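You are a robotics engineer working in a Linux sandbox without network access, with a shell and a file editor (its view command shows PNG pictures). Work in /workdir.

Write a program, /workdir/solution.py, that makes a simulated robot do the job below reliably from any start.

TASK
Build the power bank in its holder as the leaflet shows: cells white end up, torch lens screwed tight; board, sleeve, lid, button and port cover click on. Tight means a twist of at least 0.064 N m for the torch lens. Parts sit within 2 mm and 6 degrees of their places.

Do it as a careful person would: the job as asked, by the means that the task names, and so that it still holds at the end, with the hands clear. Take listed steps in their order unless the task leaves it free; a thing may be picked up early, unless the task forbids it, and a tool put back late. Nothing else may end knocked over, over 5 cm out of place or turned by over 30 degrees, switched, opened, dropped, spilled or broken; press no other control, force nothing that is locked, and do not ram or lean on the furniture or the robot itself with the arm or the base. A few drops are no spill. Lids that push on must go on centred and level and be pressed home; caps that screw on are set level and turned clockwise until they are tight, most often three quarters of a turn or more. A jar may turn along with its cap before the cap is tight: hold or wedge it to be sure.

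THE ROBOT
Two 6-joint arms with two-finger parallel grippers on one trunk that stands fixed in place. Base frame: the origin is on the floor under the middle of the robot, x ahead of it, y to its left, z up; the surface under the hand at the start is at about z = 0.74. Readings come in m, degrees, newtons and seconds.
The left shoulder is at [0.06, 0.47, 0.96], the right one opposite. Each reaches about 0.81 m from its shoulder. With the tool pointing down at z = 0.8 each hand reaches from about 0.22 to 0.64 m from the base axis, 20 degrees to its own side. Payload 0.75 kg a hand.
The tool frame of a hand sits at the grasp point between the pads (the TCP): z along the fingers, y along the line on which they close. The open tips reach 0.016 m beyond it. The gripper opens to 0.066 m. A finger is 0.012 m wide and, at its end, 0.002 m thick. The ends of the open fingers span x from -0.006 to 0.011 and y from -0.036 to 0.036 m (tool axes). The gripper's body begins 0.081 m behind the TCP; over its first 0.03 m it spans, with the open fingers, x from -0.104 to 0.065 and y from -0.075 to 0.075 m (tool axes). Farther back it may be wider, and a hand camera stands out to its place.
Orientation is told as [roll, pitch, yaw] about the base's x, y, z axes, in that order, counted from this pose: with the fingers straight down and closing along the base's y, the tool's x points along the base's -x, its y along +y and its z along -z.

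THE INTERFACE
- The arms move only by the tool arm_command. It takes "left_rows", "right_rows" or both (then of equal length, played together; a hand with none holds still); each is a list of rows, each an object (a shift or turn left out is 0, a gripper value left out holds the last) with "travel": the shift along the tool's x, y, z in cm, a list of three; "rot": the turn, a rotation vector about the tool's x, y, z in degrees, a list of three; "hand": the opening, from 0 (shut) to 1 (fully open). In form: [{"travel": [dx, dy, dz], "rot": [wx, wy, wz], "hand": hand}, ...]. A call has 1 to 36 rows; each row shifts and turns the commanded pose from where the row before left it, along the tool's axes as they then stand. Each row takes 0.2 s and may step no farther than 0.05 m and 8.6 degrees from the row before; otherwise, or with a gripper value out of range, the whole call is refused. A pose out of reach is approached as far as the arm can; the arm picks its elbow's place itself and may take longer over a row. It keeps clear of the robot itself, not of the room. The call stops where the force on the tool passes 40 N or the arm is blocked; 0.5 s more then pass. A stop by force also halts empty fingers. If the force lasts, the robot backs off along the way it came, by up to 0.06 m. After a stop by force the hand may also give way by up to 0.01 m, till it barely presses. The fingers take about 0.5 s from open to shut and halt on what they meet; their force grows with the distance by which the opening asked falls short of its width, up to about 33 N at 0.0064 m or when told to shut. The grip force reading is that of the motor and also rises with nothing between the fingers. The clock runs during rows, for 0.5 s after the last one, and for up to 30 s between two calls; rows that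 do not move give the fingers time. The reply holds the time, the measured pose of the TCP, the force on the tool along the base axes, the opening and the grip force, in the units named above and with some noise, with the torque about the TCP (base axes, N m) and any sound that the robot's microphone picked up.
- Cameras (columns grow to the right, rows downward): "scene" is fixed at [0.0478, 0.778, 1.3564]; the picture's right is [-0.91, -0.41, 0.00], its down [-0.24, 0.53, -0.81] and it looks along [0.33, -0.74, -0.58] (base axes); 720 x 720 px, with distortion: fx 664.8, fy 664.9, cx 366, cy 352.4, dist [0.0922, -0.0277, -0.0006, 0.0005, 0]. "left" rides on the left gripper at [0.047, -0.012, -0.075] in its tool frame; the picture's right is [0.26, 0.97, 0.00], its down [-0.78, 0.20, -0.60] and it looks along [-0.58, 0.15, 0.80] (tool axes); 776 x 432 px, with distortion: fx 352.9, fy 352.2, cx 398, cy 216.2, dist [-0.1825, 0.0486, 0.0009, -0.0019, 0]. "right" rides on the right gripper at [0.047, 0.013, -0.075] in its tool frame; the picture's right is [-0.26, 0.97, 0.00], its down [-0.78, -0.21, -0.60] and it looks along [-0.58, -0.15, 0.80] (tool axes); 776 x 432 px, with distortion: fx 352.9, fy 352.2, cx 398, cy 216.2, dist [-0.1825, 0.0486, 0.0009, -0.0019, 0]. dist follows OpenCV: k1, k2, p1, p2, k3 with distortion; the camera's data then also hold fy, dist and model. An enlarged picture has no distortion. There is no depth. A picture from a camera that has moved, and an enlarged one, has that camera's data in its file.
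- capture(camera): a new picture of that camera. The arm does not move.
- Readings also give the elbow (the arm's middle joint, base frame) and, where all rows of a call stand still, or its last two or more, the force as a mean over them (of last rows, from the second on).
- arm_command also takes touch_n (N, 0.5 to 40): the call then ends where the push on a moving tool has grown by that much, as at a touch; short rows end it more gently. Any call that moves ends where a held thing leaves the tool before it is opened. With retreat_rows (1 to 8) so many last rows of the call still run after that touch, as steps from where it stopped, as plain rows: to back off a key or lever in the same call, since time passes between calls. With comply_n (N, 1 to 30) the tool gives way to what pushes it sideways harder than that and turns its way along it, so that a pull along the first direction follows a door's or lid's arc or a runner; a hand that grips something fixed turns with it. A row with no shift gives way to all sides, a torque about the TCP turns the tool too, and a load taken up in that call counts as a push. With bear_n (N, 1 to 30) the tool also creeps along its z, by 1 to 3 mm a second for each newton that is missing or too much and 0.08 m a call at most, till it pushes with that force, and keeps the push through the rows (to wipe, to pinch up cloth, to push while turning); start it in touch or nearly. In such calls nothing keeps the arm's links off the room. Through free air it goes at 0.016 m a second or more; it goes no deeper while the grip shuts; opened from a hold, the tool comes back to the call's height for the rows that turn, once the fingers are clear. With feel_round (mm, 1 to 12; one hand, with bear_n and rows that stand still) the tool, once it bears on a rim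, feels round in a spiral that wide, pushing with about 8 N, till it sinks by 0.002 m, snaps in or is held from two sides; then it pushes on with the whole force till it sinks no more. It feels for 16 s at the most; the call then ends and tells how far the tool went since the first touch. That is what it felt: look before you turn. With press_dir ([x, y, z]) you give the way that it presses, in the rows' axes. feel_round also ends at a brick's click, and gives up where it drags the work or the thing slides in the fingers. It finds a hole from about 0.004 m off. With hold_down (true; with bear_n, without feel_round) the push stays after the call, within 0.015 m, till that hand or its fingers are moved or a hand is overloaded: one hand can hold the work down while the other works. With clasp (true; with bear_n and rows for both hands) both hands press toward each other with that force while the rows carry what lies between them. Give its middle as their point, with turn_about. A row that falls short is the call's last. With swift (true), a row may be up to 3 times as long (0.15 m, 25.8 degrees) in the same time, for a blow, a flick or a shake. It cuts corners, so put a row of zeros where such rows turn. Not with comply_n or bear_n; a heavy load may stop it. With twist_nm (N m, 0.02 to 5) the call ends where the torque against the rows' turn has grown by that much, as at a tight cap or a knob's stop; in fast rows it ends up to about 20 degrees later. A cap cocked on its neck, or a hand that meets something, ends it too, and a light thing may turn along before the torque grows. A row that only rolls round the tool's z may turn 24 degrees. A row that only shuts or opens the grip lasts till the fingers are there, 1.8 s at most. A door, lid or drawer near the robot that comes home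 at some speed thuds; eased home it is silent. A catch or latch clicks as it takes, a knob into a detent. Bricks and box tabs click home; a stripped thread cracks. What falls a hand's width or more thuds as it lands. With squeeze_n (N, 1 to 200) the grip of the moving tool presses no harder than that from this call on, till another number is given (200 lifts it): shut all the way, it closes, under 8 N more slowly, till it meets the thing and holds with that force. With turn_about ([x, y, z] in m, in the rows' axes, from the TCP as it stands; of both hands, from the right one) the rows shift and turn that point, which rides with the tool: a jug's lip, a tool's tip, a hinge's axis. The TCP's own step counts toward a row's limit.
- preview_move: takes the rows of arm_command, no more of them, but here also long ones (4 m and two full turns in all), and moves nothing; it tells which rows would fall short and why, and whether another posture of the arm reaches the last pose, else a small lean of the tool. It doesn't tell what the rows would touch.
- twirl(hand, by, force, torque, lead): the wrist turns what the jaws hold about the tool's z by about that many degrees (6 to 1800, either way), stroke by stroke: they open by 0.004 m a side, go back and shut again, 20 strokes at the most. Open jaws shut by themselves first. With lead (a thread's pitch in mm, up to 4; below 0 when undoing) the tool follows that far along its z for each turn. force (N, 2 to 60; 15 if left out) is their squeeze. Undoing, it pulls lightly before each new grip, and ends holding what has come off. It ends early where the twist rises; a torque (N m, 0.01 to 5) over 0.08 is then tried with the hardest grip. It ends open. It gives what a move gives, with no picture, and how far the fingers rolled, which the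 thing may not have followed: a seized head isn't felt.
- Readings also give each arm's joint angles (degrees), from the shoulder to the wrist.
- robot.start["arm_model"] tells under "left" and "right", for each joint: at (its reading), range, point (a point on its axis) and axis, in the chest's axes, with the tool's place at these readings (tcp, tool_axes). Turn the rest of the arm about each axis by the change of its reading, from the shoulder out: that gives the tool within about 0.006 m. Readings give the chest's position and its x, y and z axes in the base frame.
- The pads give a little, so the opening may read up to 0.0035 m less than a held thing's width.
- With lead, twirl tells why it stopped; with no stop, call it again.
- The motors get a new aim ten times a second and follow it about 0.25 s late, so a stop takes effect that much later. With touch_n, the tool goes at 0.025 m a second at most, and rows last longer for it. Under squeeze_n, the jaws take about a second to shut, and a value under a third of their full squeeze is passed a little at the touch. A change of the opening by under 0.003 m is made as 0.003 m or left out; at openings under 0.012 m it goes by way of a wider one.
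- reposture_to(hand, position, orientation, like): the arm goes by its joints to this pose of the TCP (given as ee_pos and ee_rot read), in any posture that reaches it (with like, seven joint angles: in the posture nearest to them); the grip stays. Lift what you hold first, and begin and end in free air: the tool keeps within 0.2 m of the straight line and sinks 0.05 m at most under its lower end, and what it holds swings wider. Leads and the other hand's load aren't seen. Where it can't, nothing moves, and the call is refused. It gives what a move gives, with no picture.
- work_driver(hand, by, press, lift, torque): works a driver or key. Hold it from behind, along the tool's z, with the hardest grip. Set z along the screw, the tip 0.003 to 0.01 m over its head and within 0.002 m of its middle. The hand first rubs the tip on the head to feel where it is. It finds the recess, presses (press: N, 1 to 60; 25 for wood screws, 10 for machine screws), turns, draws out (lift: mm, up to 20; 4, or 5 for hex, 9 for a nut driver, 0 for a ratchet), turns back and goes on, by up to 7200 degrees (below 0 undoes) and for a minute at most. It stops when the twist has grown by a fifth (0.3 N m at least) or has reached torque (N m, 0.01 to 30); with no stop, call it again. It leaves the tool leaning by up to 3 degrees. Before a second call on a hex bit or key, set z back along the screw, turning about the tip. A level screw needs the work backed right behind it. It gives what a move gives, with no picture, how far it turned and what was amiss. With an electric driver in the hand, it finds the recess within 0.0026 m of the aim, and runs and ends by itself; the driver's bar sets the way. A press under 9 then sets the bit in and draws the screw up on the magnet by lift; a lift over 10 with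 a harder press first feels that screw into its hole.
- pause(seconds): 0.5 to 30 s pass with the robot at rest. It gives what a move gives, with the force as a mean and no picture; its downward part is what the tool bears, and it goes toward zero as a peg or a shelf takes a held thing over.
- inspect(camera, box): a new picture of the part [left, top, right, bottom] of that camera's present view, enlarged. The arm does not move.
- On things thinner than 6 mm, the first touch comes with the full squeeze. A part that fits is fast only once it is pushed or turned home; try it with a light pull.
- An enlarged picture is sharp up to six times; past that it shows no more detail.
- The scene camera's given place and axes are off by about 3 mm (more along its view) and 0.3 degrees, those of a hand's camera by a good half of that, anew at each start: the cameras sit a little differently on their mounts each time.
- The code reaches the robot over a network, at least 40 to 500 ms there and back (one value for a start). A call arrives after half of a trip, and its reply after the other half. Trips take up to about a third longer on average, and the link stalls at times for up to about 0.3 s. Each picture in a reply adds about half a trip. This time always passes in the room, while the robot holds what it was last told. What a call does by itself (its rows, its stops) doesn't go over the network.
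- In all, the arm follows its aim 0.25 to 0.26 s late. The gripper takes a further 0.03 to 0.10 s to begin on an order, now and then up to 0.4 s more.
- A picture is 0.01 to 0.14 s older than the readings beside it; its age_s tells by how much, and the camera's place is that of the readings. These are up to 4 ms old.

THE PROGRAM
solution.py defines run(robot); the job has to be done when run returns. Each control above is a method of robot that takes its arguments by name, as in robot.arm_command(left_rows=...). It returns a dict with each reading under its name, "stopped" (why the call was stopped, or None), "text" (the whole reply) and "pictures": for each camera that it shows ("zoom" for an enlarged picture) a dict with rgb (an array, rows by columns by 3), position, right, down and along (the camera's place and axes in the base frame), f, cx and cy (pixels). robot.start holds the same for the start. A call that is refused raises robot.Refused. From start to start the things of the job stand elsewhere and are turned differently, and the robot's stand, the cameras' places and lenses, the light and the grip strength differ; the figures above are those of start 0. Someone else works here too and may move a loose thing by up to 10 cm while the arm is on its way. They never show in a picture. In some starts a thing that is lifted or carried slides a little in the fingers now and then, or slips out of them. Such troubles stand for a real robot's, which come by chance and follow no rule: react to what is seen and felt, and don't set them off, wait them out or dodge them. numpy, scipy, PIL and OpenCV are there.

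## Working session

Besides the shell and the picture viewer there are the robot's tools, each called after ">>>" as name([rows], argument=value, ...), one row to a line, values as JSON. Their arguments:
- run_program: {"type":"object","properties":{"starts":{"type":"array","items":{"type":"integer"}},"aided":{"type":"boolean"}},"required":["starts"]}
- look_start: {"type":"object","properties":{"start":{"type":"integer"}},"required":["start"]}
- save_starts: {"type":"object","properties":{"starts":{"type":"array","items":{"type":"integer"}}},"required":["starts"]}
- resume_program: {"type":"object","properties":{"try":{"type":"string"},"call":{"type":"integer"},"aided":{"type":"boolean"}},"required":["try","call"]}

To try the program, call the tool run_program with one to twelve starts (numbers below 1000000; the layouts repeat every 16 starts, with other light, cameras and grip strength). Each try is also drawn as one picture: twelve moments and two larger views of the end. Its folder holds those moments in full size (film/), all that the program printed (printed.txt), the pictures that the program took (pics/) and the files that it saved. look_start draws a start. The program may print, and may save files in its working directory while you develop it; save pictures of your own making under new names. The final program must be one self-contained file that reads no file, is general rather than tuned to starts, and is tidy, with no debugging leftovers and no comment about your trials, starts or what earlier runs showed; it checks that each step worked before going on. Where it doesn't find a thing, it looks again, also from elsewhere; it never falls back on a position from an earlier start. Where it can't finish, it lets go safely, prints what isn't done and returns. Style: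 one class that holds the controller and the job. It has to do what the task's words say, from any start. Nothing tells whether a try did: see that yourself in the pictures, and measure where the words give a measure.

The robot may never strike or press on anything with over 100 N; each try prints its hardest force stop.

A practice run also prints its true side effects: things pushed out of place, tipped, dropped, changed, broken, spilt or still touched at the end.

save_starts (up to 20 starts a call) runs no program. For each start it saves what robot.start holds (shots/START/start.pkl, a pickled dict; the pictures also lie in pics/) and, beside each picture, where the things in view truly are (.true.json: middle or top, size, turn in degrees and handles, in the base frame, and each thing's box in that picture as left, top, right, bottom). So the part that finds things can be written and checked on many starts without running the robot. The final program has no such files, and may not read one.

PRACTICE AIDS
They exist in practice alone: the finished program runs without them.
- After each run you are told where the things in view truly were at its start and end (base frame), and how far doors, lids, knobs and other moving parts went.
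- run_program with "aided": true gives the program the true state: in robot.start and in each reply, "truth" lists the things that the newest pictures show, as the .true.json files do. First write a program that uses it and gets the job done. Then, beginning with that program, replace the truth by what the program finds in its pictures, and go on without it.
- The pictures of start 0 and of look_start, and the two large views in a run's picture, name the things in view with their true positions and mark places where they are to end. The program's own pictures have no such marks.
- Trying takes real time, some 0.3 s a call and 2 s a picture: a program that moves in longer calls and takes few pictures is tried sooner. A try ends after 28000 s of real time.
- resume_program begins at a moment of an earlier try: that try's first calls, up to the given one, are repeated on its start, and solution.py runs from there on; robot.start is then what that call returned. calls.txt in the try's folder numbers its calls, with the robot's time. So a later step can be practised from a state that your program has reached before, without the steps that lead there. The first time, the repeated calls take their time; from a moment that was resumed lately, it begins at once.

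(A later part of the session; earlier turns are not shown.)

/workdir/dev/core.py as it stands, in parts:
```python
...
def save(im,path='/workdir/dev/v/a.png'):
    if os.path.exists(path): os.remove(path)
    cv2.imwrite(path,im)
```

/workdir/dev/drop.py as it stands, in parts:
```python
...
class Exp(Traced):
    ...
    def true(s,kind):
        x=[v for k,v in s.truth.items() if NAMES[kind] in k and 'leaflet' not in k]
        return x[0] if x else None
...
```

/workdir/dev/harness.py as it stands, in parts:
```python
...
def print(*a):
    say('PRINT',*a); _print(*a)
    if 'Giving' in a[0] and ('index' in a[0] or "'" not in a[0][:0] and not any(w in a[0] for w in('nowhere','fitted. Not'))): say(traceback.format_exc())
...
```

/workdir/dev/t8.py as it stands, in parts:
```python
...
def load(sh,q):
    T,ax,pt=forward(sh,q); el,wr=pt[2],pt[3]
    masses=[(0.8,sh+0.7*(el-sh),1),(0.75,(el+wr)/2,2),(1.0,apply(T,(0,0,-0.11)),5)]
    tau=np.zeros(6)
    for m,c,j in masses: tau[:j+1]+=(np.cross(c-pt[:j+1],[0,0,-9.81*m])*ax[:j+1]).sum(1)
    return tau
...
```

View /workdir/runs/043_start187/film.png

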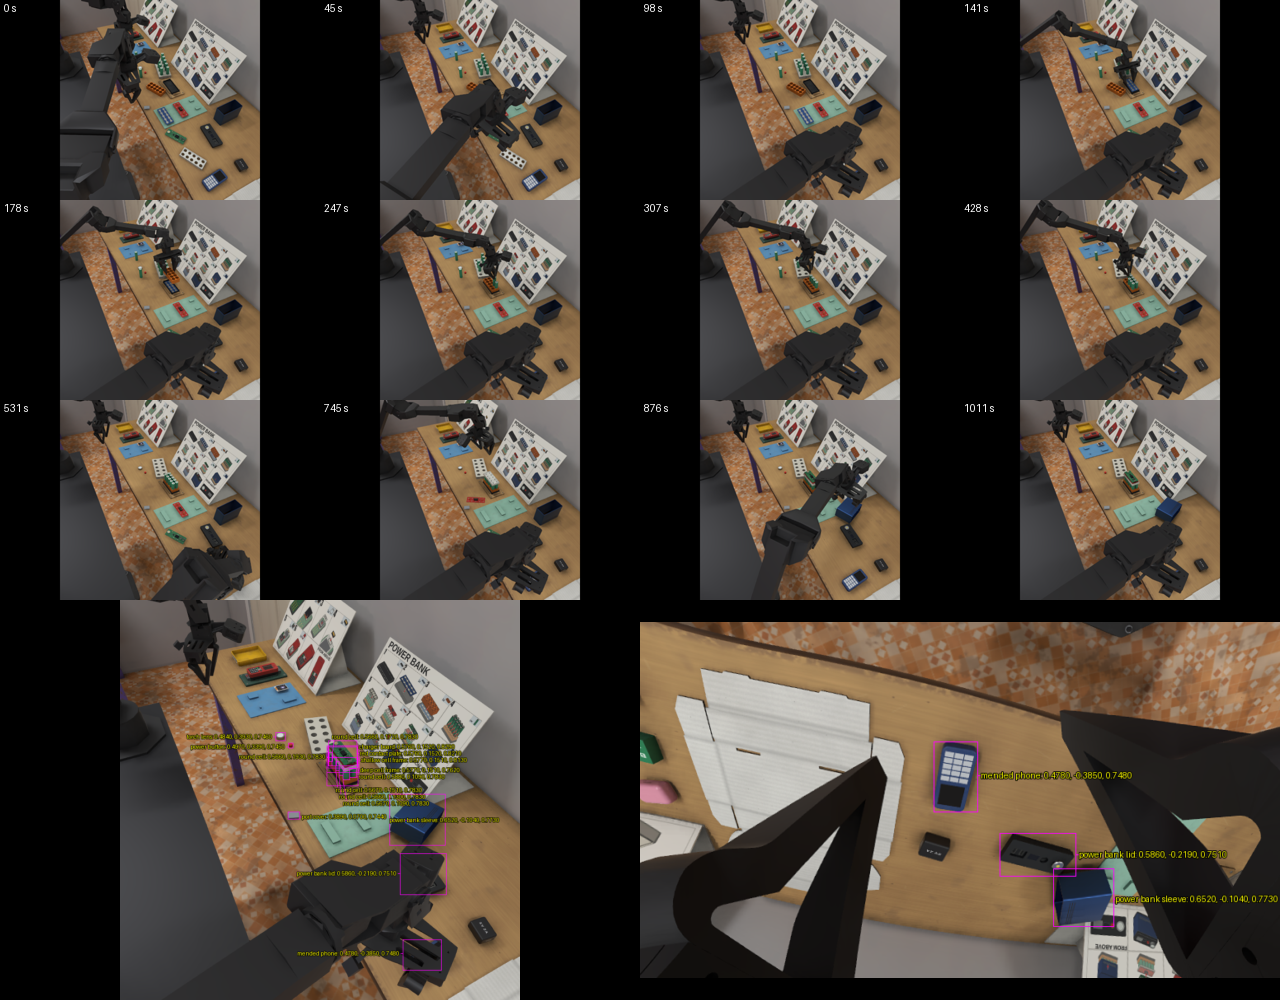

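View /workdir/runs/043_start188/film.png

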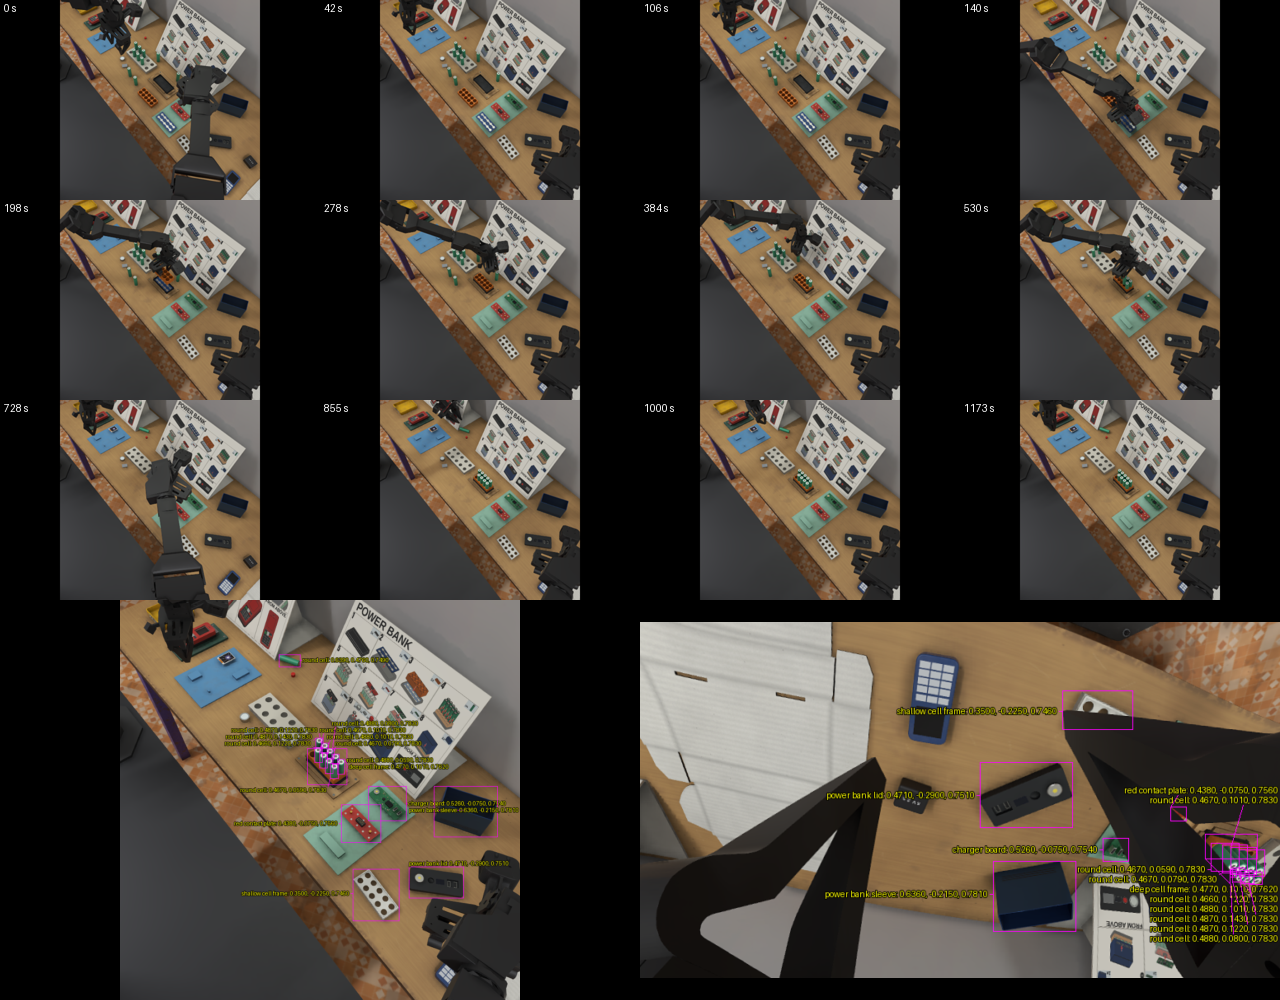

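```bash
cd /workdir && cat src/f_main.py | head -420
```

```text
# ---------------------------------------------------------------- the builder

SPARE = 0.005
STIFFNESS = np.array([200, 285, 285, 69, 165, 10])
SHOULDER = np.eye(6)[1]
MOST_TRIM = np.r_[[0.006] * 3, [0.7 * DEG] * 3]
LEVEL = np.array([1, 1, 0, 0, 0, 1])
SUNK = 0.0014

# An arm's errors are its joints' offsets and twists of its base, its hand and its camera's mount.
JOINTS, BASE, DRIFT, MOUNT = (slice(6 * k, 6 * k + 6) for k in range(4))
ARM_SPREADS = (np.eye(6) * (2 * DEG) ** 2, spread_of(3, 0.4), spread_of(0.35, 0.06), spread_of((2, 2, 3), 0.25))
PICTURE_SPREAD = spread_of(0.1, 0.1)
SHIFT = spread_of((1.5, 1.5, 0.3), (0.7, 0.7, 1))
NUDGES = (spread_of((2.5, 2.5, 0.5), (1, 1, 2)), spread_of((7, 7, 4), (4, 4, 7)))
SLIPS = ((1.2, 0.3, 1.5, 1), (3, 0.5, 4, 2), (8, 0.5, 14, 2))
DROPS = (spread_of(3, 3), spread_of((12, 12, 8), (6, 6, 14)))
LET_GO = spread_of((1.5, 1.5, 2), 1.5)
MOST_THINGS = 28
RELAY_COST = 6.5
BRINK = 0.11
ROLL, ROLL_COST = 7 * DEG, 9
LEAST_MERIT, LEAST_SUPPORT, UPRIGHT_FAVOUR = 0.3, 120, 1.2
SURVEY = ((0.3, (0.25, 0.34, 0.43, 0.52, 0.61, 0.70)), (0.06, (0.66, 0.55, 0.45, 0.35, 0.25)))
CLEAR_SIGHT = 22 * DEG
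WHITE_END = 0.15
LIGHT_PUSH = 9
RUNNING_DOWN, TIGHTENING = Record(squeeze=8, twist=0.09), Record(squeeze=24, twist=0.12)
THREAD, MOST_TURN = 660 * DEG, 1500 * DEG
MOST_TIME = 3300
TIGHT_GAP = 0.25

# How far a part may be seen off its place (mm level, mm up, degrees of tilt and of turn) to be home, on its seat, or near.
HOME, CELL_HOME, SCREWED_DOWN = (3, 2.6, 2.6, 3), (5, 6, 6, 180), (4.5, 1.8, 8, 180)
ON_SEAT, NEAR = (3, 7, 8, 7), (14, 14, 20, 20)


def reach_cost(spare):
    return np.where(spare < SPARE, np.inf, (np.maximum(0.04 - spare, 0) / 0.025) ** 2 + (np.maximum(0.012 - spare, 0) / 0.004) ** 2)


def upright_enough(heights):
    """Whether a tool points down and closes about level, by the upward parts of its x, y and z axes."""
    return (heights[..., 2] < -0.4) & (np.abs(heights[..., 1]) < 0.45)


def looseness(shoulder, q):
    """How far each joint droops under the arm's weight, and how far its friction holds it back."""
    T = forward(shoulder, q)[0]
    reach = np.linalg.norm((wrist_of(T) + 0.07 * T[:3, 2] - shoulder)[:2])
    return np.array([0, 2.2 * reach, 0.45, 0, 0, 0]) * DEG, np.array([0.07, 1.65 * reach, 0.25, 0.1, 0.12, 0.1]) * DEG


def slack_scale(slack):
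    return np.r_[np.array(slack)[[0, 0, 1]] * MM, np.array(slack)[[2, 2, 3]] * DEG]


class Builder:
    """Keeps a map of the bench and of the arms' own errors, and builds the power bank by it."""

    def __init__(self, robot):
        self.robot, self.reply = robot, robot.start
        self.things = []
        self.watched = []
        self.snapped = False
        self.failures = []
        self.empty_grasps = 0
        self.least_gap = 1.0
        self.rehearsed = set()
        self.fixtures = [TRUNK]
        self.bare = np.zeros(PLAN.shape[:2], bool)
        self.spread = np.zeros((48 + 6 * MOST_THINGS,) * 2)
        chest = pose(np.array(self.reply["chest axes"]).T, self.reply["chest position"])
        self.arms = []
        for k, name in enumerate(HANDS):
            read = read_pose(self.reply, name)
            self.arms.append(Record(
                name=name, shoulder=apply(chest, self.reply["arm_model"][name]["point"][1]), aim=read, looked_from=read,
                mount=inverse(read) @ camera_pose(self.reply["pictures"][name]), looks=0, error=np.zeros(24),
                slot=np.arange(24 * k, 24 * k + 24), trim=np.zeros(6), misses=0, wood=None, held=None, grip=None, width=0.0,
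                shaken=False))
            for part, spread in zip((JOINTS, BASE, DRIFT, MOUNT), ARM_SPREADS):
                self.forget(self.arms[k].slot[part], spread)
        for arm in self.arms:
            self.anchor(arm)

    def call(self, control, **arguments):
        self.reply = getattr(self.robot, control)(**arguments)
        self.listen(self.reply)
        return self.reply

    def listen(self, reply):
        """Notes whether the part at hand was last heard snapping in or popping out."""
        for sound in re.findall(r"\b(snap|pop)\b", reply.get("text", "")):
            self.snapped = sound == "snap"

    # ------------------------------------------------------------ the map

    def forget(self, slot, spread):
        self.spread[slot, :] = self.spread[:, slot] = 0
        self.spread[np.ix_(slot, slot)] = spread

    def loosen(self, thing, spread):
        """Allows for a thing having moved, and with it what is built on it."""
        moved = [thing] + [other for other in self.things if other.built and other.kind in RIDERS.get(thing.kind, ())]
        L = np.vstack([lever(thing.pose[:3, 3], other.pose[:3, 3]) for other in moved])
        slots = np.concatenate([other.slot for other in moved])
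        self.spread[np.ix_(slots, slots)] += L @ spread @ L.T

    def tie(self, thing, base, spread):
        """Makes the map as sure of a thing as of the base that it stands on, but for the given spread."""
        L = lever(base.pose[:3, 3], thing.pose[:3, 3])
        self.spread[thing.slot, :] = L @ self.spread[base.slot, :]
        self.spread[:, thing.slot] = self.spread[:, base.slot] @ L.T
        self.loosen(thing, spread)

    def play(self, arm, slide, across, pivot, wobbles):
        """The spread of a held part that slides along the pads and across them (mm), pivots (degrees) and wobbles between them."""
        wobble = wobbles * WOBBLE.get(arm.held.kind, 0.5)
        L = lever(arm.grip.pad, arm.held.in_hand[:3, 3])
        return L @ spread_of((slide, across, slide), (wobble, pivot, wobble)) @ L.T

    def add_thing(self, kind, where, spread):
        first = min(set(range(48, len(self.spread), 6)) - {thing.slot[0] for thing in self.things})
        thing = Record(kind=kind, shape=SHAPES[kind], pose=where, slot=np.arange(first, first + 6), in_hand=None,
                       built=False, touched=False, seen=None, step=None)
        self.things.append(thing)
        self.forget(thing.slot, spread)
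        return thing

    def remove(self, thing):
        self.things = [other for other in self.things if other is not thing]

    def all_of(self, kind):
        return [thing for thing in self.things if thing.kind == kind]

    def reading(self, arm):
        return read_pose(self.reply, arm.name)

    def base_error(self, arm):
        return nudged(pose(None, arm.shoulder), arm.error[BASE]) @ pose(None, -arm.shoulder)

    def tool(self, arm, read=None):
        """Where the tool truly is at a reading, by default the latest."""
        q = joints_for(arm.shoulder, self.reading(arm) if read is None else read) + arm.error[JOINTS]
        return nudged(self.base_error(arm) @ forward(arm.shoulder, q)[0], arm.error[DRIFT])

    def joints_at(self, arm, T):
        """The joint readings at which the tool truly is at T."""
        return joints_for(arm.shoulder, inverse(self.base_error(arm)) @ nudged(T, -arm.error[DRIFT])) - arm.error[JOINTS]

    def spare(self, arm, T):
        """The reach that is left with the tool truly at T."""
        read = forward(arm.shoulder, self.joints_at(arm, T))[0]
        return min(spare_reach(arm.shoulder, wrist_of(read)), spare_reach(arm.shoulder, wrist_of(T)) + 0.005)

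    def in_reach(self, arm, T):
        """T, drawn in toward the shoulder as far as need be."""
        T = drawn_in(arm.shoulder, T)
        return drawn_in(arm.shoulder, T, SPARE + spare_reach(arm.shoulder, wrist_of(T)) - self.spare(arm, T))

    def solids(self, leave_out=(), near=None, within=0.0):
        return [solid for thing in self.things if not any(thing is other for other in leave_out)
                and (near is None or np.linalg.norm((thing.pose[:3, 3] - near)[:2]) < within + KINDS[thing.kind].size[0] * MM / 2)
                for solid in placed_solids(thing)]

    def solids_like(self, kind, grow, leave_out=None):
        return [solid for thing in self.things if thing.kind in BULKS[kind].alike and thing is not leave_out
                for solid in placed_solids(thing, grow)]

    def place_view(self, view):
        arm = view.arm
        view.tool = self.tool(arm, view.read)
        view.pose = view.tool @ nudged(arm.mount, arm.error[MOUNT])
        if arm.held:
            arm.held.pose = view.tool @ arm.held.in_hand

    def relative_motion(self, view, thing):
        """How a thing moves against a camera with each number of the map."""
        arm, at, A = view.arm, thing.pose[:3, 3], np.zeros((6, len(self.spread)))
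        A[:, arm.slot[MOUNT]] = -lever(view.pose[:3, 3], at) @ turned_axes(view.tool)
        if thing is arm.held:
            A[:, thing.slot] = turned_axes(view.tool)
        else:
            A[:, thing.slot] = np.eye(6)
            A[:, arm.slot[JOINTS]] = -jacobian(arm.shoulder, joints_for(arm.shoulder, view.read) + arm.error[JOINTS], at)
            A[:, arm.slot[BASE]] = -lever(arm.shoulder, at)
            A[:, arm.slot[DRIFT]] = -lever(view.tool[:3, 3], at)
        return A

    def learn(self, found):
        """Carries what a picture showed about one thing over to the whole map."""
        gain = self.spread @ found.motion.T @ np.linalg.inv(found.before)
        self.spread -= gain @ (found.before - found.spread) @ gain.T
        self.spread = (self.spread + self.spread.T) / 2
        change = gain @ found.twist
        for arm in self.arms:
            arm.error += change[arm.slot]
        for thing in self.things:
            if thing.in_hand is None:
                thing.pose = nudged(thing.pose, change[thing.slot])
            else:
                thing.in_hand = nudged(thing.in_hand, change[thing.slot])

    def examine(self, view, thing, search=None, doubt=np.zeros((6, 6))):
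        """Fits a thing to a picture near where the map has it, searching as widely as the map is unsure."""
        A = self.relative_motion(view, thing)
        spread = A @ self.spread @ A.T + A[:, thing.slot] @ doubt @ A[:, thing.slot].T + PICTURE_SPREAD
        middle = (view.pose[:3, 3] + thing.pose[:3, 3]) / 2
        body = changed(thing, shape=OVERTURNED.get(thing.kind, thing.shape) if tilt_of(thing.pose) > 45 * DEG else thing.shape,
                       others=self.solids([thing], middle, np.linalg.norm((middle - thing.pose[:3, 3])[:2]) + 0.06),
                       green=self.solids_like("cell", 0.5 * MM, thing) if thing.kind == "cell" else [])
        found = max((fit(view, changed(body, pose=guess), thing.pose, spread)
                     for guess in rough_fits(view, body, spread if search is None else search)),
                    key=lambda f: f.share * f.count ** 0.2 * np.exp(-0.01 * f.surprise))
        found.motion, found.before, found.doubt = A, spread, doubt
        width = np.sqrt(np.trace(spread[:3, :3])) if search is None else 0
        if width > WIDE_SEARCH:
            found.good = found.share > (0.9 if width > 2.5 * WIDE_SEARCH else 0.8) and found.count > max(20, 0.5 * found.whole)
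        else:
            least = 0.35 if thing.built and found.surprise < 18 and not doubt.any() else 0.55
            found.good = found.share > least and found.count * found.share >= 10
        twins = [middle_of(other.kind, other.pose) for other in self.all_of(thing.kind) if other is not thing]
        found.good &= found.surprise < 60 and all(np.linalg.norm(twin - middle_of(thing.kind, found.pose)) > 0.011 for twin in twins)
        return found

    def doubts(self, arm, thing):
        """The spreads by which a thing may have moved since it was last seen."""
        if thing is arm.held:
            return [self.play(arm, *slip) for slip in SLIPS]
        if thing.built:
            return (SHIFT,) if thing.touched and thing.kind in SWAYING else ()
        return () if thing.kind == "holder" else NUDGES

    def match(self, view, thing, watched=False):
        """Looks for a thing near where the map has it, farther off if it is watched, and learns from it if it is there."""
        hull = hull_points(thing.kind)
        if not in_picture(view, project(view, apply(thing.pose, hull))).any():
            return None
        found = self.examine(view, thing)
        for doubt in self.doubts(view.arm, thing):
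            settled = found.good and found.surprise < 18
            if (settled and found.share > 0.85 * watched) or not (found.good or watched):
                break
            again = self.examine(view, thing, doubt=doubt)
            if thing.built:
                again.good &= again.share > 0.8 and again.count > 40
            jump = np.linalg.norm(apply(again.pose, hull) - apply(found.pose, hull), axis=1).max() / MM
            to_beat = found.share + 0.01 * jump + (0.05 if settled else -0.1) if found.good else min(0.75, found.share + 0.25)
            if again.good and again.share > to_beat:
                found = again
        if found.good and (thing is not view.arm.held or view.arm.shaken or found.doubt.any()):
            view.arm.shaken &= thing is not view.arm.held
            thing.touched &= found.share < 0.8 or found.count < 80
            self.loosen(thing, found.doubt)
            self.learn(found)
            self.place_view(view)
        return found

    def turn_to(self, view):
        """Makes a picture the one that the map learns from; the hand's drift differs from place to place."""
        arm = view.arm
        way = difference(view.read, arm.looked_from)
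        kept, drift = np.exp(-0.05 - np.linalg.norm(way[:3]) / 0.15 - np.linalg.norm(way[3:])), arm.slot[DRIFT]
        arm.looked_from = view.read
        arm.error[DRIFT] *= kept
        self.spread[drift, :] *= kept
        self.spread[:, drift] *= kept
        self.spread[np.ix_(drift, drift)] += (1 - kept ** 2) * ARM_SPREADS[2]
        self.place_view(view)

    def picture(self, arm):
        reply = self.robot.capture(camera=arm.name)
        picture = reply["pictures"][arm.name]
        self.listen(reply)
        arm.looks += 1
        arm.mount = nudged(arm.mount, difference(inverse(self.reading(arm)) @ camera_pose(picture), arm.mount) / arm.looks)
        view = make_view(picture, finger_screens(self.reply[arm.name + "_width"], nudged(arm.mount, arm.error[MOUNT])))
        view.arm, view.read, view.wood = arm, camera_pose(picture) @ inverse(arm.mount), arm.wood
        self.turn_to(view)
        return view

    def look(self, arm):
        """Takes a picture and brings the map into line with it."""
        view = self.picture(arm)
        for thing in sorted(self.things, key=lambda t: -KINDS[t.kind].size[0] / np.linalg.norm(t.pose[:3, 3] - view.pose[:3, 3])):
            thing.seen = self.match(view, thing, any(thing is other for other in self.watched))
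        if arm.wood is not None:
            self.chart(view)
        return view

    # ------------------------------------------------------------ finding

    def sightings(self, views, kind, sign):
        """The things of a kind that pictures show on the table by a sign and the map hasn't, the clearest first."""
        sightings, on_side = [], abs(sign.rest[2, 2]) < 0.5
        search = spread_of((4, 4, 0.1), (0.1, 0.1, 1 if KINDS[kind].turns == ROUND and not on_side else sign.turn / 2))
        for view in views:
            self.place_view(view)
            for patch in patches(view, sign, {"cell": 12, "rack": 8}.get(kind, 3)):
                for flip in (0, np.pi) if KINDS[kind].turns == 1 or on_side else (0,):
                    guess = flat_pose(*patch.place, sign.foot, patch.yaw + flip) @ sign.rest
                    if self.taken(kind, guess, sign.propped):
                        continue
                    thing = self.add_thing(kind, guess, sign.spread)
                    found = self.examine(view, thing, search)
                    self.remove(thing)
                    merit = found.share ** 2 * found.count / (found.count + 0.3 * found.whole) * (0.5 + 0.6 * patch.score)
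                    if found.share > 0.7 and found.surprise < 20 and found.count > max(25, 0.45 * found.whole) and merit > LEAST_MERIT:
                        sightings.append(Record(view=view, place=inverse(view.pose) @ found.pose, merit=merit))
        return sorted(sightings, key=lambda sighting: -sighting.merit)

    def taken(self, kind, where, propped=False):
        """Whether a thing can't be at a pose for the fixtures or, unless it may be propped on them, for the other things."""
        middle = middle_of(kind, where)
        return clearance(middle[None], self.fixtures) < 0 or not propped and any(
            (np.abs(apply(inverse(thing.pose), middle)[:2]) < np.array(KINDS[thing.kind].size[:2]) * MM / 2 + 0.003).all()
            for thing in self.things if thing.in_hand is None and (thing.kind, kind) != ("rack", "cell") and not fallen(thing))

    def discover(self, views, kind, near=None):
        """Adds to the map what these pictures show best of a kind, till it has as many as there are; tells whether it found any."""
        missing = self.missing(kind)
        for sighting in self.sightings(views, kind, SIGNS[kind]):
            self.turn_to(sighting.view)
            seen = sighting.view.pose @ sighting.place
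            where = flat_pose(*seen[:2, 3], SIGNS[kind].foot, yaw_of(seen))
            if self.missing(kind) and not self.taken(kind, where) and (near is None or np.linalg.norm((where - near)[:2, 3]) < 0.16):
                self.adopt(kind, where, SIGNS[kind].spread, sighting.view, views, spread_of(1, 0.5))
        return self.missing(kind) < missing

    def vote(self, view, thing, found):
        """1 if a picture bears a thing out, -1 if it speaks against it, and 0 if it shows too little of it."""
        if found and thing.kind in ("cell", "lens") and not fallen(thing):
            white = whiteness(view, thing.kind, thing.pose, self.solids([thing]))
            if white is not None:
                return 1 if white > WHITE_END and found.share > 0.5 else -1
        return 0 if not found or found.count <= 0.4 * found.whole else 1 if found.share > 0.6 else -1

    def snapshot(self):
        return self.spread.copy(), [arm.error.copy() for arm in self.arms], [(thing, thing.pose, thing.in_hand) for thing in self.things]

    def restore(self, snapshot):
        spread, errors, things = snapshot
        self.spread, self.things = spread.copy(), [thing for thing, _, _ in things]
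        for arm, error in zip(self.arms, errors):
            arm.error = error.copy()
        for thing, where, in_hand in things:
            thing.pose, thing.in_hand = where, in_hand

    def adopt(self, kind, where, spread, view, views, search=None):
        """Enters a thing in the map if a picture shows it near a pose and the other pictures don't speak against it."""
        self.turn_to(view)
        before = self.snapshot()
        thing = self.add_thing(kind, where, spread)
        found = self.examine(view, thing, search)
        votes = [1 if found.good else -1]
        if found.good:
            self.learn(found)
            for other in sorted(views, key=lambda v: (v.arm is not view.arm, np.linalg.norm(difference(v.read, view.read))))[1:]:
                self.turn_to(other)
                votes.append(self.vote(other, thing, self.match(other, thing)))
        if sum(votes) < 1 + (search is None):
            self.restore(before)
            return False
        if kind == "holder":
            self.fixtures += fixtures_round(thing.pose)
        return True

    def missing(self, kind):
        return (10 if kind == "cell" else 1) - len(self.all_of(kind))

    def vantage(self, arm, eye, target, above_axis=CLEAR_SIGHT):
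        """The tool's pose at which the camera sees a target from a place, clear of the fingers."""
        sight = unit(np.subtract(target, eye))
        right = unit(np.cross((1, 0, 0), sight))
        camera = pose(np.c_[right, np.cross(sight, right), sight] @ rot_x(-above_axis), eye)
        return camera @ inverse(arm.mount)

    def view_from(self, arm, goal):
        if min(goal[2, 3], self.tool(arm)[2, 3]) > TABLE + 0.2:
            self.follow(arm, self.way(arm, self.tool(arm), goal), FULL_OPENING)
        else:
            self.travel(arm, goal, FULL_OPENING)
        return self.look(arm)

    def survey(self, kinds, offset=0.0):
        """Looks over the whole bench with both hands' cameras."""
        views = []
        for arm in self.arms:
            self.make_room(arm)
            side = np.sign(arm.shoulder[1])
            goals = [self.vantage(arm, (0.22 + 0.3 * (x - 0.24), side * (y + offset), 1.09), (x + offset, side * (y + offset), TABLE))
                     for y, xs in SURVEY for x in xs]
            own = [self.view_from(arm, self.in_reach(arm, goal)) for goal in goals]
            arm.wood = wood_colour(own) if arm.wood is None else arm.wood
            for view in own:
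                view.wood = arm.wood
            views += own
        for kind in kinds:
            self.discover(views, kind)
        for view in views:
            self.place_view(view)
            self.chart(view)
        return views

    def chart(self, view):
        """Notes where a picture shows the bare table."""
        self.bare |= from_above(view, "wood", 0) > 0.6

    def look_round(self, place):
        """Pictures of a place from as far apart as the nearer arm can take them."""
        arm = min(self.arms, key=lambda a: np.linalg.norm(a.shoulder - place))
        self.make_room(arm)
        solids = self.solids() + self.fixtures
        stands = []
        for zenith in np.array([45, 30, 15]) * DEG:
            for azimuth in np.arange(12) * 30 * DEG:
                side = rot_z(azimuth) @ rot_y(zenith) @ UP
```

```bash
cd /workdir && tail -n +421 src/f_main.py; tail -150 runs/043_start188/calls.txt | cut -c1-150 | awk '{printf "%s | ", $0} END{print ""}'; ls runs/043_start188/film runs/043_start187/film
```

```text
                T = self.vantage(arm, place + side * 0.25 / np.cos(zenith) ** 0.5, place, 15 * DEG)
                if self.stance_cost(arm, T, FULL_OPENING, solids, 0) < np.inf and self.gaps(T, FULL_OPENING, solids).min() > 5:
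                    stands.append((side, T))
        chosen = stands[:1]
        while len(chosen) < min(5, len(stands)):
            chosen.append(min(stands, key=lambda stand: max(stand[0] @ side for side, _ in chosen)))
        return [self.view_from(arm, T) for _, T in sorted(chosen, key=lambda stand: stand[0][1])]

    def stray_colour(self, views, kind, points):
        """How far the pictures agree (-1 to 1) that something of a kind's colour, which the map hasn't, is at each point."""
        solids, alike = self.solids() + self.fixtures, self.solids_like(kind, 1.5 * MM)
        votes, voters = np.zeros(len(points)), np.ones(len(points))
        for view in views:
            self.place_view(view)
            eye, pixels = view.pose[:3, 3], project(view, points)
            rows = np.flatnonzero(in_picture(view, pixels))
            rows = rows[~out_of_sight(view, points[rows], solids) & ~blocked(2 * points[rows] - eye, eye, alike)]
            votes[rows] += 2 * sample(np.max([colour_match(view, colour) for colour in BULKS[kind].colours], axis=0), pixels[rows]) - 1
            voters[rows] += 1
        return votes / voters

    def slanted(self, views, kind, near):
        """The poses in which a part may lie or lean near a place, by the room that its colour fills."""
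        origin = np.r_[near[:2], TABLE]
        filled = self.stray_colour(views, kind, ROOM.reshape(-1, 3) + origin).reshape(ROOM.shape[:3])
        score, middle, R = best_fill(filled, BULKS[kind].points)
        return both_ways_up(kind, origin + middle, R) if score > 0.1 else []

    def discover_fallen(self, views, near):
        """Adds to the map a cell that lies or leans near a place; tells whether there is one."""
        ends = self.slanted(views, "cell", near)
        if not any(self.adopt("cell", end, spread_of(4, (6, 6, 8)), view, views) for view in views for end in ends):
            return False
        cell = self.things[-1]
        ends, others = both_ways_up("cell", middle_of("cell", cell.pose), cell.pose[:3, :3]), self.solids([cell])
        for view in views:
            self.place_view(view)
        signs = [[white - WHITE_END for view in views if (white := whiteness(view, "cell", end, others)) is not None] for end in ends]
        cell.pose = ends[np.argmax([max(each, default=0.05 * end[2, 2]) for each, end in zip(signs, ends)])]
        self.forget(cell.slot, spread_of(2.5, 3))
        return True

    def support(self, views, thing):
        """The edge points of a thing that the pictures bear out less twice those that they don't, and all that are in sight."""
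        fits = []
        for view in views:
            self.turn_to(view)
            fits.append(self.examine(view, thing))
        return sum(found.count * (3 * found.share - 2) for found in fits), sum(found.count for found in fits)

    def refined(self, views, kind, where):
        """A rough pose of a thing that the map hasn't, drawn onto its edges by one picture after another."""
        for view in views * 2:
            self.place_view(view)
            thing = self.add_thing(kind, where, spread_of(3, 3))
            where = self.examine(view, thing).pose
            self.remove(thing)
        return where

    def discover_lying(self, views, kind, near):
        """Enters a dropped part in the map in whichever way of lying the pictures bear out best; tells whether there is one."""
        trials = []
        for part in self.all_of(kind):
            trials.append((UPRIGHT_FAVOUR * self.support(views, part)[0], self.snapshot()))
            self.remove(part)
        blank = self.snapshot()

        def weigh(where, spread, view):
            if self.adopt(kind, where, spread, view, views, spread_of(1, 0.5)):
                support, most = self.support(views, self.things[-1])
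                if support > max(0.42 * most, LEAST_SUPPORT):
                    trials.append((support * (UPRIGHT_FAVOUR if where[2, 2] > 0.9 else 1), self.snapshot()))
                self.restore(blank)

        for sign in lying_signs(kind):
            for sighting in self.sightings(views, kind, sign)[:4]:
                self.turn_to(sighting.view)
                weigh(sighting.view.pose @ sighting.place, sign.spread, sighting.view)
        for where in self.slanted(views, kind, near) if kind in BULKS else ():
            weigh(self.refined(views, kind, where), spread_of(2, 2), views[-1])
        if trials:
            self.restore(max(trials, key=lambda trial: trial[0])[1])
        return bool(trials)

    def search_round(self, kind, near, guesses=()):
        """Looks for a thing at some poses and round a place, whichever way it lies; tells whether it was found."""
        views = self.look_round(middle_of(kind, near))

        def at_guesses(spread):
            return any(self.adopt(kind, guess, spread, view, views) for guess in guesses for view in views)

        found = at_guesses(DROPS[0]) or self.discover(views, kind, near)
        if kind == "cell":
            found = found or self.discover_fallen(views, near[:3, 3])
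        elif kind in SMALL_PARTS or not found:
            found = self.discover_lying(views, kind, middle_of(kind, near))
        return found or at_guesses(DROPS[1])

    def suspects(self, views, kind):
        """The few poses at which pictures of the whole bench hint at a thing that has been dropped."""
        poses, signs = [], () if kind == "cell" else lying_signs(kind)
        if kind in BULKS:
            places, width = PLAN[::2, ::2], KINDS[kind].size[1] * MM
            filled = [self.stray_colour(views, kind, raised(places.reshape(-1, 2), TABLE + share * width)) for share in (0.5, 1.4)]
            best = uniform_filter(np.max(filled, axis=0).reshape(places.shape[:2]), int(width / PLAN_STEP / 2) + 1).argmax()
            poses.append(flat_pose(*places.reshape(-1, 2)[best], TABLE))
        for sighting in sorted([each for sign in signs for each in self.sightings(views, kind, sign)], key=lambda s: -s.merit):
            where = sighting.view.pose @ sighting.place
            if all(np.linalg.norm((where - other)[:2, 3]) > 0.09 for other in poses):
                poses.append(where)
        return poses[:3]

    def search(self, kind, guesses=()):
        """Finds a thing that the map hasn't: where it is guessed to be first, then all over the bench."""
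        missing = self.missing(kind)
        if guesses and self.search_round(kind, guesses[0], guesses):
            return
        for offset in (0.04, -0.04):
            views = self.survey([kind], offset)
            if self.missing(kind) < missing:
                if kind in SMALL_PARTS:
                    self.search_round(kind, self.all_of(kind)[0].pose)
                return
            if any(self.search_round(kind, where) for where in self.suspects(views, kind)):
                return
        raise LookupError(f"the {kind} is nowhere to be seen")

    # ------------------------------------------------------------ moving

    def send(self, arm, aims, opening=None, **options):
        """Commands the arm through poses as it reads them; tells whether it was stopped."""
        aims, stopped = [drawn_in(arm.shoulder, T) for T in aims], False
        while aims and not stopped:
            rows = []
            while aims and len(rows) < 36:
                way = between(arm.aim, aims[0], 0.045, 8 * DEG)
                aims = aims[len(way) == 1:]
                # The robot takes a row to two decimals, so the aim has to add up the rounded rows.
                step = inverse(arm.aim) @ way[0]
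                travel, rot = np.round(100 * step[:3, 3], 2), np.round(rotation_vector(step[:3, :3]) / DEG, 2)
                arm.aim = arm.aim @ pose(rotation(rot * DEG), travel / 100)
                rows.append({"travel": travel.tolist(), "rot": rot.tolist()})
            if opening is not None:
                rows[0]["hand"] = float(np.clip(opening / FULL_OPENING, 0, 1))
            stopped = bool(self.call("arm_command", **{arm.name + "_rows": rows}, **options)["stopped"])
            if stopped or "out of reach" in self.reply["text"]:
                arm.aim = self.reading(arm)
                self.anchor(arm)
        if arm.held:
            arm.held.pose = self.tool(arm) @ arm.held.in_hand
            if opening is None and self.reply[arm.name + "_width"] < arm.width - 0.0038:
                caught = self.reply[arm.name + "_width"] > 0.0003 and self.reply[arm.name + "_gripper_force"] > 10
                part = self.set_down(arm) if caught else self.detach(arm)
                raise RuntimeError(f"the {part.kind} slipped in the fingers")
        return stopped

    def joints(self, arm):
        return joints_for(arm.shoulder, self.reading(arm))

    def aim_for(self, arm, q, drive=0.0):
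        """The command that brings the joints to q, each driven against its friction one way or the other (-1 to 1)."""
        droop, friction = looseness(arm.shoulder, q)
        return nudged(forward(arm.shoulder, q + drive * friction - droop)[0], arm.trim)

    def anchor(self, arm):
        """Sets the arm's command, which stops and limits leave unknown, to where the arm stands."""
        aim = drawn_in(arm.shoulder, self.aim_for(arm, self.joints(arm)))
        with suppress(self.robot.Refused):
            self.call("reposture_to", hand=arm.name, position=aim[:3, 3].tolist(), orientation=read_angles(aim),
                      like=self.reply[arm.name + "_joint angles"])
            arm.aim = aim

    def strain(self, arm, point):
        """How far the joints' commands have to lead for a point of the tool to press down with a newton."""
        return jacobian(arm.shoulder, self.joints(arm), apply(self.reading(arm), point))[:3].T @ -UP / STIFFNESS

    def follow(self, arm, path, opening=None, lead=0.0, **options):
        """Moves the tool along true poses, leading each joint by what its friction holds it back."""
        q, drive, aims = self.joints(arm), np.zeros(6), []
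        for T in path:
            step = self.joints_at(arm, T) - q
            q = q + step
            drive = np.clip(drive + 8 * step / looseness(arm.shoulder, q)[1], -1, 1)
            aims.append(self.aim_for(arm, q + lead, drive))
        return self.send(arm, aims + aims[-1:], opening, **options)

    def slide(self, arm, goal, step=0.012, **options):
        return self.follow(arm, between(self.tool(arm), goal, step, 5 * DEG), **options)

    def miss(self, arm, goal, point):
        """The twist from the tool to its goal, told about a point in the tool's axes."""
        return difference(goal @ pose(None, point), self.tool(arm) @ pose(None, point))

    def tap(self, arm, goal, point, depth=0.0, lift=0.005):
        """Comes down on a pose, or so much past it, by the shoulder alone, which repeats far better than a move of all joints."""
        q = self.joints_at(arm, goal)
        rate = jacobian(arm.shoulder, q, apply(goal, point))[2, 1]
        high, low = (q + SHOULDER * height / rate for height in (lift, -depth))
        if self.send(arm, [self.aim_for(arm, high, -SHOULDER)] * 2
                     + [self.aim_for(arm, low + share * (high - low), SHOULDER) for share in (1, 0.5, 0, 0)]):
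            raise RuntimeError(f"the {arm.name} hand is blocked")

    def correct(self, arm, miss, point):
        """Makes later commands at this place allow for a part of a miss; the rest is chance."""
        tool = self.tool(arm)
        arm.misses += 1
        share = max(1 / (arm.misses + 0.8), 0.3)
        arm.trim = np.clip(arm.trim + share * lever(apply(tool, point), tool[:3, 3]) @ miss, -MOST_TRIM, MOST_TRIM)

    def steer(self, arm, goal, slack, point=TIP_MIDDLE, tries=6):
        """Brings the tool to its goal in free air, within the slack (mm level, mm up, degrees of tilt and of turn)."""
        for _ in range(tries):
            self.tap(arm, goal, point)
            miss = self.miss(arm, goal, point)
            self.correct(arm, miss, point)
            if np.abs(miss / slack_scale(slack)).max() < 1:
                return True
        return False

    def outline_points(self, arm, opening):
        points = [finger_points(opening), BODY_POINTS]
        if arm.held:
            points.append(apply(arm.held.in_hand, hull_points(arm.held.kind)))
        return np.vstack(points)

    def way(self, arm, start, goal, pull=0.0):
        """Poses on the straight line to a goal, turning as the joints do; pull bows the line toward the robot."""
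        a, b = (joints_for(arm.shoulder, T) for T in (start, goal))
        count = int(max(np.abs(b - a).sum() / (9 * DEG), np.linalg.norm(difference(start, goal)[:3]) / 0.03)) + 1
        return [self.in_reach(arm, pose(forward(arm.shoulder, a + share * (b - a))[0][:3, :3],
                                        (1 - share) * start[:3, 3] + share * goal[:3, 3] - (pull * np.sin(np.pi * share), 0, 0)))
                for share in np.linspace(0, 1, count + 1)]

    def route(self, arm, goal):
        """A way to the goal that goes up, across above everything, and down."""
        start = self.tool(arm)
        points = self.outline_points(arm, FULL_OPENING)
        solids = self.solids([arm.held]) + self.fixtures
        best = (-np.inf, None)
        for rise in np.arange(0, 0.16, 0.02):
            for pull in (0, 0.05):
                ends = []
                for T in (start, goal):
                    height = max(start[2, 3], goal[2, 3], TABLE + 0.085 - (apply(T, points)[:, 2].min() - T[2, 3])) + rise
                    ends.append(self.in_reach(arm, shifted(T, (0, 0, height - T[2, 3]))))
                across = self.way(arm, *ends, pull)
                swept = np.vstack([apply(T, points) for T in across])
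                margin = min(clearance(swept, solids), swept[:, 2].min() - TABLE - 0.05)
                if margin > best[0] + 0.002:
                    best = (margin, across)
                if best[0] > 0.02:
                    break
            if best[0] > 0.02:
                break
        across = best[1]
        return between(start, across[0], 0.025, 8 * DEG) + across + across[-1:] + between(across[-1], goal, 0.02, 8 * DEG)

    def travel(self, arm, goal, opening=None):
        arm.trim, arm.misses = np.zeros(6), 0
        self.anchor(arm)
        return self.follow(arm, self.route(arm, goal), opening)

    def park(self, arm):
        side = np.sign(arm.shoulder[1])
        rest = pose(rot_z(-side * 30 * DEG) @ DOWN, arm.shoulder + (0.26, -side * 0.06, 0.03))
        if np.linalg.norm(difference(rest, self.tool(arm))[:3]) > 0.03:
            self.travel(arm, rest)

    def make_room(self, arm):
        for other in self.arms:
            if other is not arm:
                self.park(other)

    def set_fingers(self, arm, opening, **options):
        return self.send(arm, [arm.aim] * 3, opening, **options)

    def rise(self, arm, height, step=0.012, way=UP):
        self.slide(arm, self.in_reach(arm, shifted(self.tool(arm), height * way)), step)

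475 835.5 s reposture_to | 476 840.9 s arm_command | 477 841.1 s capture | 478 842.7 s reposture_to | 479 850.3 s arm_command | 480 850.5 s capture | 481 852.7 s arm_command | 482 852.9 s capture | 483 854.8 s arm_command | 484 855.7 s reposture_to | 485 855.9 s capture | 486 857.9 s arm_command | 487 858.9 s reposture_to | 488 860.4 s arm_command | 489 861.5 s reposture_to | 490 868.9 s arm_command | 491 869.1 s capture | 492 870.3 s reposture_to | 493 877.0 s arm_command | 494 877.2 s capture | 495 878.4 s reposture_to | 496 884.3 s arm_command | 497 884.6 s capture | 498 885.7 s reposture_to | 499 890.8 s arm_command | 500 891.1 s capture | 501 892.2 s reposture_to | 502 897.6 s arm_command | 503 897.9 s capture | 504 900.1 s reposture_to | 505 906.2 s arm_command | 506 906.5 s capture | 507 908.7 s arm_command | 508 908.9 s capture | 509 910.7 s arm_command | 510 912.2 s reposture_to | 511 912.4 s capture | 512 914.1 s arm_command | 513 915.1 s reposture_to | 514 916.7 s arm_command | 515 917.7 s reposture_to | 516 925.7 s arm_command | 517 927.2 s arm_command | 518 927.5 s capture | 519 928.6 s reposture_to | 520 935.4 s arm_command | 521 935.7 s capture | 522 936.8 s reposture_to | 523 942.8 s arm_command | 524 943.0 s capture | 525 944.2 s reposture_to | 526 949.3 s arm_command | 527 949.6 s capture | 528 950.7 s reposture_to | 529 956.1 s arm_command | 530 956.3 s capture | 531 958.6 s reposture_to | 532 966.0 s arm_command | 533 966.2 s capture | 534 968.5 s arm_command | 535 968.7 s capture | 536 970.5 s arm_command | 537 972.0 s reposture_to | 538 972.2 s capture | 539 973.9 s arm_command | 540 974.8 s reposture_to | 541 976.4 s arm_command | 542 977.4 s reposture_to | 543 984.7 s arm_command | 544 985.0 s capture | 545 986.2 s reposture_to | 546 993.0 s arm_command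 | 547 993.3 s capture | 548 994.4 s reposture_to | 549 1000.4 s arm_command | 550 1000.6 s capture | 551 1001.8 s reposture_to | 552 1007.0 s arm_command | 553 1007.2 s capture | 554 1008.4 s reposture_to | 555 1013.7 s arm_command | 556 1013.9 s capture | 557 1016.2 s reposture_to | 558 1022.4 s arm_command | 559 1022.6 s capture | 560 1024.9 s arm_command | 561 1025.1 s capture | 562 1026.9 s arm_command | 563 1027.8 s reposture_to | 564 1028.1 s capture | 565 1029.8 s arm_command | 566 1030.7 s reposture_to | 567 1032.3 s arm_command | 568 1033.2 s reposture_to | 569 1041.2 s arm_command | 570 1042.8 s arm_command | 571 1043.0 s capture | 572 1044.2 s reposture_to | 573 1051.0 s arm_command | 574 1051.2 s capture | 575 1052.3 s reposture_to | 576 1058.3 s arm_command | 577 1058.5 s capture | 578 1059.6 s reposture_to | 579 1064.8 s arm_command | 580 1065.0 s capture | 581 1066.2 s reposture_to | 582 1071.5 s arm_command | 583 1071.8 s capture | 584 1080.1 s reposture_to | 585 1087.5 s arm_command | 586 1087.8 s capture | 587 1090.0 s arm_command | 588 1090.2 s capture | 589 1092.0 s arm_command | 590 1093.0 s reposture_to | 591 1093.2 s capture | 592 1094.9 s arm_command | 593 1095.9 s reposture_to | 594 1097.4 s arm_command | 595 1098.4 s reposture_to | 596 1105.8 s arm_command | 597 1106.0 s capture | 598 1107.2 s reposture_to | 599 1113.9 s arm_command | 600 1114.2 s capture | 601 1115.3 s reposture_to | 602 1121.3 s arm_command | 603 1121.5 s capture | 604 1122.7 s reposture_to | 605 1127.8 s arm_command | 606 1128.0 s capture | 607 1129.2 s reposture_to | 608 1134.6 s arm_command | 609 1134.8 s capture | 610 1144.5 s reposture_to | 611 1150.7 s arm_command | 612 1151.0 s capture | 613 1153.2 s arm_command | 614 1153.5 s capture | 615 1155.3 s arm_command | 616 1156.2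 s reposture_to | 617 1156.5 s capture | 618 1158.1 s arm_command | 619 1159.0 s reposture_to | 620 1160.6 s arm_command | 621 1162.1 s arm_command | 622 1163.1 s reposture_to | 623 1171.1 s arm_command | 624 1172.5 s arm_command | 
runs/043_start187/film:
00_0s.png
01_45s.png
02_98s.png
03_141s.png
04_178s.png
05_247s.png
06_307s.png
07_428s.png
08_531s.png
09_745s.png
10_876s.png
11_1011s.png

runs/043_start188/film:
00_0s.png
01_42s.png
02_106s.png
03_140s.png
04_198s.png
05_278s.png
06_384s.png
07_530s.png
08_728s.png
09_855s.png
10_1000s.png
11_1173s.png
```

```bash
cd /workdir && python3 - <<'E'
from PIL import Image
import glob
fs=sorted(glob.glob('runs/043_start188/pics/*.png')); print([f.split('/')[-1] for f in fs[-12:]])
im=Image.new('RGB',(776*2,432*2))
for k,f in enumerate([fs[-1],fs[-2],fs[-5],fs[-7]]): im.paste(Image.open(f),(776*(k%2),432*(k//2)))
im.save('/tmp/a188.png')
fs=sorted(glob.glob('runs/043_start187/pics/*.png')); print([f.split('/')[-1] for f in fs[-12:]])
for k,f in enumerate([fs[-1],fs[-2],fs[-3],fs[-4]]): im.paste(Image.open(f),(776*(k%2),432*(k//2)))
im.save('/tmp/a187.png')
E
cat dev/dry.py; ls dev; python3 - <<'E'
import json,glob
seen=set()
for f in sorted(glob.glob('/workdir/shots/*/*.true.json')+glob.glob('/workdir/shots/*/pics/*.true.json')):
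    d=json.load(open(f)); 
    if isinstance(d,dict): d=d.get('things') or [x for v in d.values() if isinstance(v,list) for x in v]
    s=f.split('/')[3]
    h=[x for x in d if 'holder' in x.get('name','')]
    for x in d:
        if 'leaflet' in x.get('name','') and h and (s,x['name']) not in seen:
            seen.add((s,x['name'])); print(s,x['name'],[round(a-b,3) for a,b in zip(x['centre'],h[0]['centre'])],x.get('size'),x.get('yaw'),x.get('tilt'),h[0]['centre'],h[0]['yaw'])
E
```

```text
['636_left.png', '639_left.png', '641_left.png', '644_left.png', '650_left.png', '653_left.png', '657_left.png', '660_left.png', '663_left.png', '666_left.png', '668_left.png', '671_left.png']
['600_right.png', '603_right.png', '606_right.png', '609_right.png', '612_right.png', '615_right.png', '618_right.png', '621_right.png', '625_right.png', '628_right.png', '631_right.png', '634_right.png']
# dry run of solution.py against an ideal robot whose looks always succeed, to catch slips of the pen
import sys,os,pickle,numpy as np
sys.path.insert(0,'/workdir/dev'); import p1
W=p1.world(int(sys.argv[1]) if len(sys.argv)>1 else 0)
os.makedirs('/tmp/dry',exist_ok=True); os.chdir('/tmp/dry')
exec(compile(open('/workdir/solution.py').read(),'/workdir/solution.py','exec'))
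from scipy.spatial.transform import Rotation as Ro
class Dry:
    Refused=ValueError
    def __init__(s):
        s.start=W.robot.start; s.T={h:read_pose(s.start,h) for h in HANDS}; s.M={h:inverse(s.T[h])@camera_pose(s.start['pictures'][h]) for h in HANDS}; s.r={k:v for k,v in s.start.items() if k not in('arm_model','pictures')}; s.r['stopped']=None; s.r['text']=''
    def arm_command(s,**kw):
        if 'twist_nm' in kw and s.c>=4: kw={k:v[:1] if k.endswith('rows') else v for k,v in kw.items()}
        for h in HANDS:
            for row in kw.get(h+'_rows',[]):
                assert np.linalg.norm(row['travel'])<5 and np.linalg.norm(row['rot'])<8.6
                s.T[h]=s.T[h]@pose(rotation(np.array(row['rot'])*DEG),np.array(row['travel'])/100); s.r['t']+=0.2
                if 'hand' in row: s.r[h+'_width']=max(row['hand']*0.066,G[0]-0.0012)
            s.r[h+'_ee_pos']=s.T[h][:3,3].copy(); s.r[h+'_ee_rot']=Ro.from_matrix(s.T[h][:3,:3]@DOWN).as_euler('xyz',degrees=True)
        s.r['t']+=0.5; s.r['text']=''; s.r['stopped']='twist' if 'twist_nm' in kw and s.count()>4 else None; return dict(s.r)
    c=0
    def count(s): s.c+=1; return s.c
    def twirl(s,**kw): return dict(s.r)
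    reposture_to=twirl
    def capture(s,camera):
        C=s.T[camera]@s.M[camera]; p=dict(s.start['pictures'][camera]); p.update(position=C[:3,3],right=C[:3,0],down=C[:3,1],along=C[:3,2])
        return dict(pictures={camera:p})
G=[0]
looseness=lambda s,q:(np.zeros(6),np.full(6,1e-6))
_grasp=Builder.grasp
def grasp(s,arm,part,grip,*a,**k): G[0]=grip.width; _grasp(s,arm,part,grip,*a,**k)
Builder.grasp=grasp
def survey(s,*a):
    if not s.things:
        s.view_from(s.arms[0],s.vantage(s.arms[0],(0.3,0.3,1.09),(0.4,0.3,0.74)))
        for t in W.things: t.kind=='tray' or s.add_thing(t.kind,t.pose,np.eye(6)*1e-6)
        while s.missing('cell'): s.add_thing('cell',flat_pose(0.3,0.3+0.03*s.missing('cell'),TABLE),np.eye(6)*1e-6)
        s.fixtures=W.fixtures; s.bare=W.bare
Builder.survey=survey
Builder.match=lambda s,v,t,w=0: Record(good=True,count=50,whole=50,share=1,surprise=0,spread=np.eye(6)*1e-8)
Builder.search=lambda s,k,g=(): s.add_thing(k,g[0],np.eye(6)*1e-6)
Builder.examine=lambda *a: Record(share=1); Builder.vote=lambda *a: 1
def push(s,arm,task,f,p,*a,_p=Builder.push):
    T=s.tool(arm); r=_p(s,arm,task,f,p,*a); s.slide(arm,T); s.snapped|=f>20 and not (arm.held and arm.held.kind in('lid','cover')); return r
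Builder.push=push
run(Dry()); print(open('log.txt').read()[-1500:])
ba.py
bot.py
btn.py
cap.py
core.py
dims.py
drop.py
drop2.py
drop3.py
dry.py
e2.py
e3.py
e4.py
e5.py
e6.py
e7.py
e8.py
e9.py
ed.py
f1.py
g.sh
h1.py
harness.py
hid.py
k1.py
k10.py
k11.py
k12.py
k13.py
k14.py
k15.py
k16.py
k17.py
k18.py
k19.py
k2.py
k20.py
k21.py
k22.py
k23.py
k24.py
k25.py
k26.py
k27.py
k28.py
k29.py
k3.py
k30.py
k31.py
k32.py
k33.py
k34.py
k35.py
k4.py
k5.py
k6.py
k7.py
k8.py
k9.py
kin.py
l1.py
l2.py
l3.py
l4.py
late.py
lensx.py
lg.sh
lib.py
mont.py
offline.py
ortho.py
p1.py
p2.py
p3.py
p4.py
p5.py
p6.py
p7.py
plot.py
probe.py
q1.py
q2.py
r1.py
r10.py
r2.py
r3.py
r4.py
r5.py
r6.py
r7.py
r8.py
r9.py
rect.py
replay.py
rp
s1.py
seed1.py
shapes2.py
shapes_dev.py
show.py
t1.py
t2.py
t3.py
t4.py
t5.py
t6.py
t7.py
t8.py
tape.py
v
v1.py
v10.py
v11.py
v12.py
v13.py
v2.py
v3.py
v4.py
v5.py
v6.py
v7.py
v8.py
v9.py
x1.py
x2.py
x3.py
x4.py
y1.py
z1.py
```

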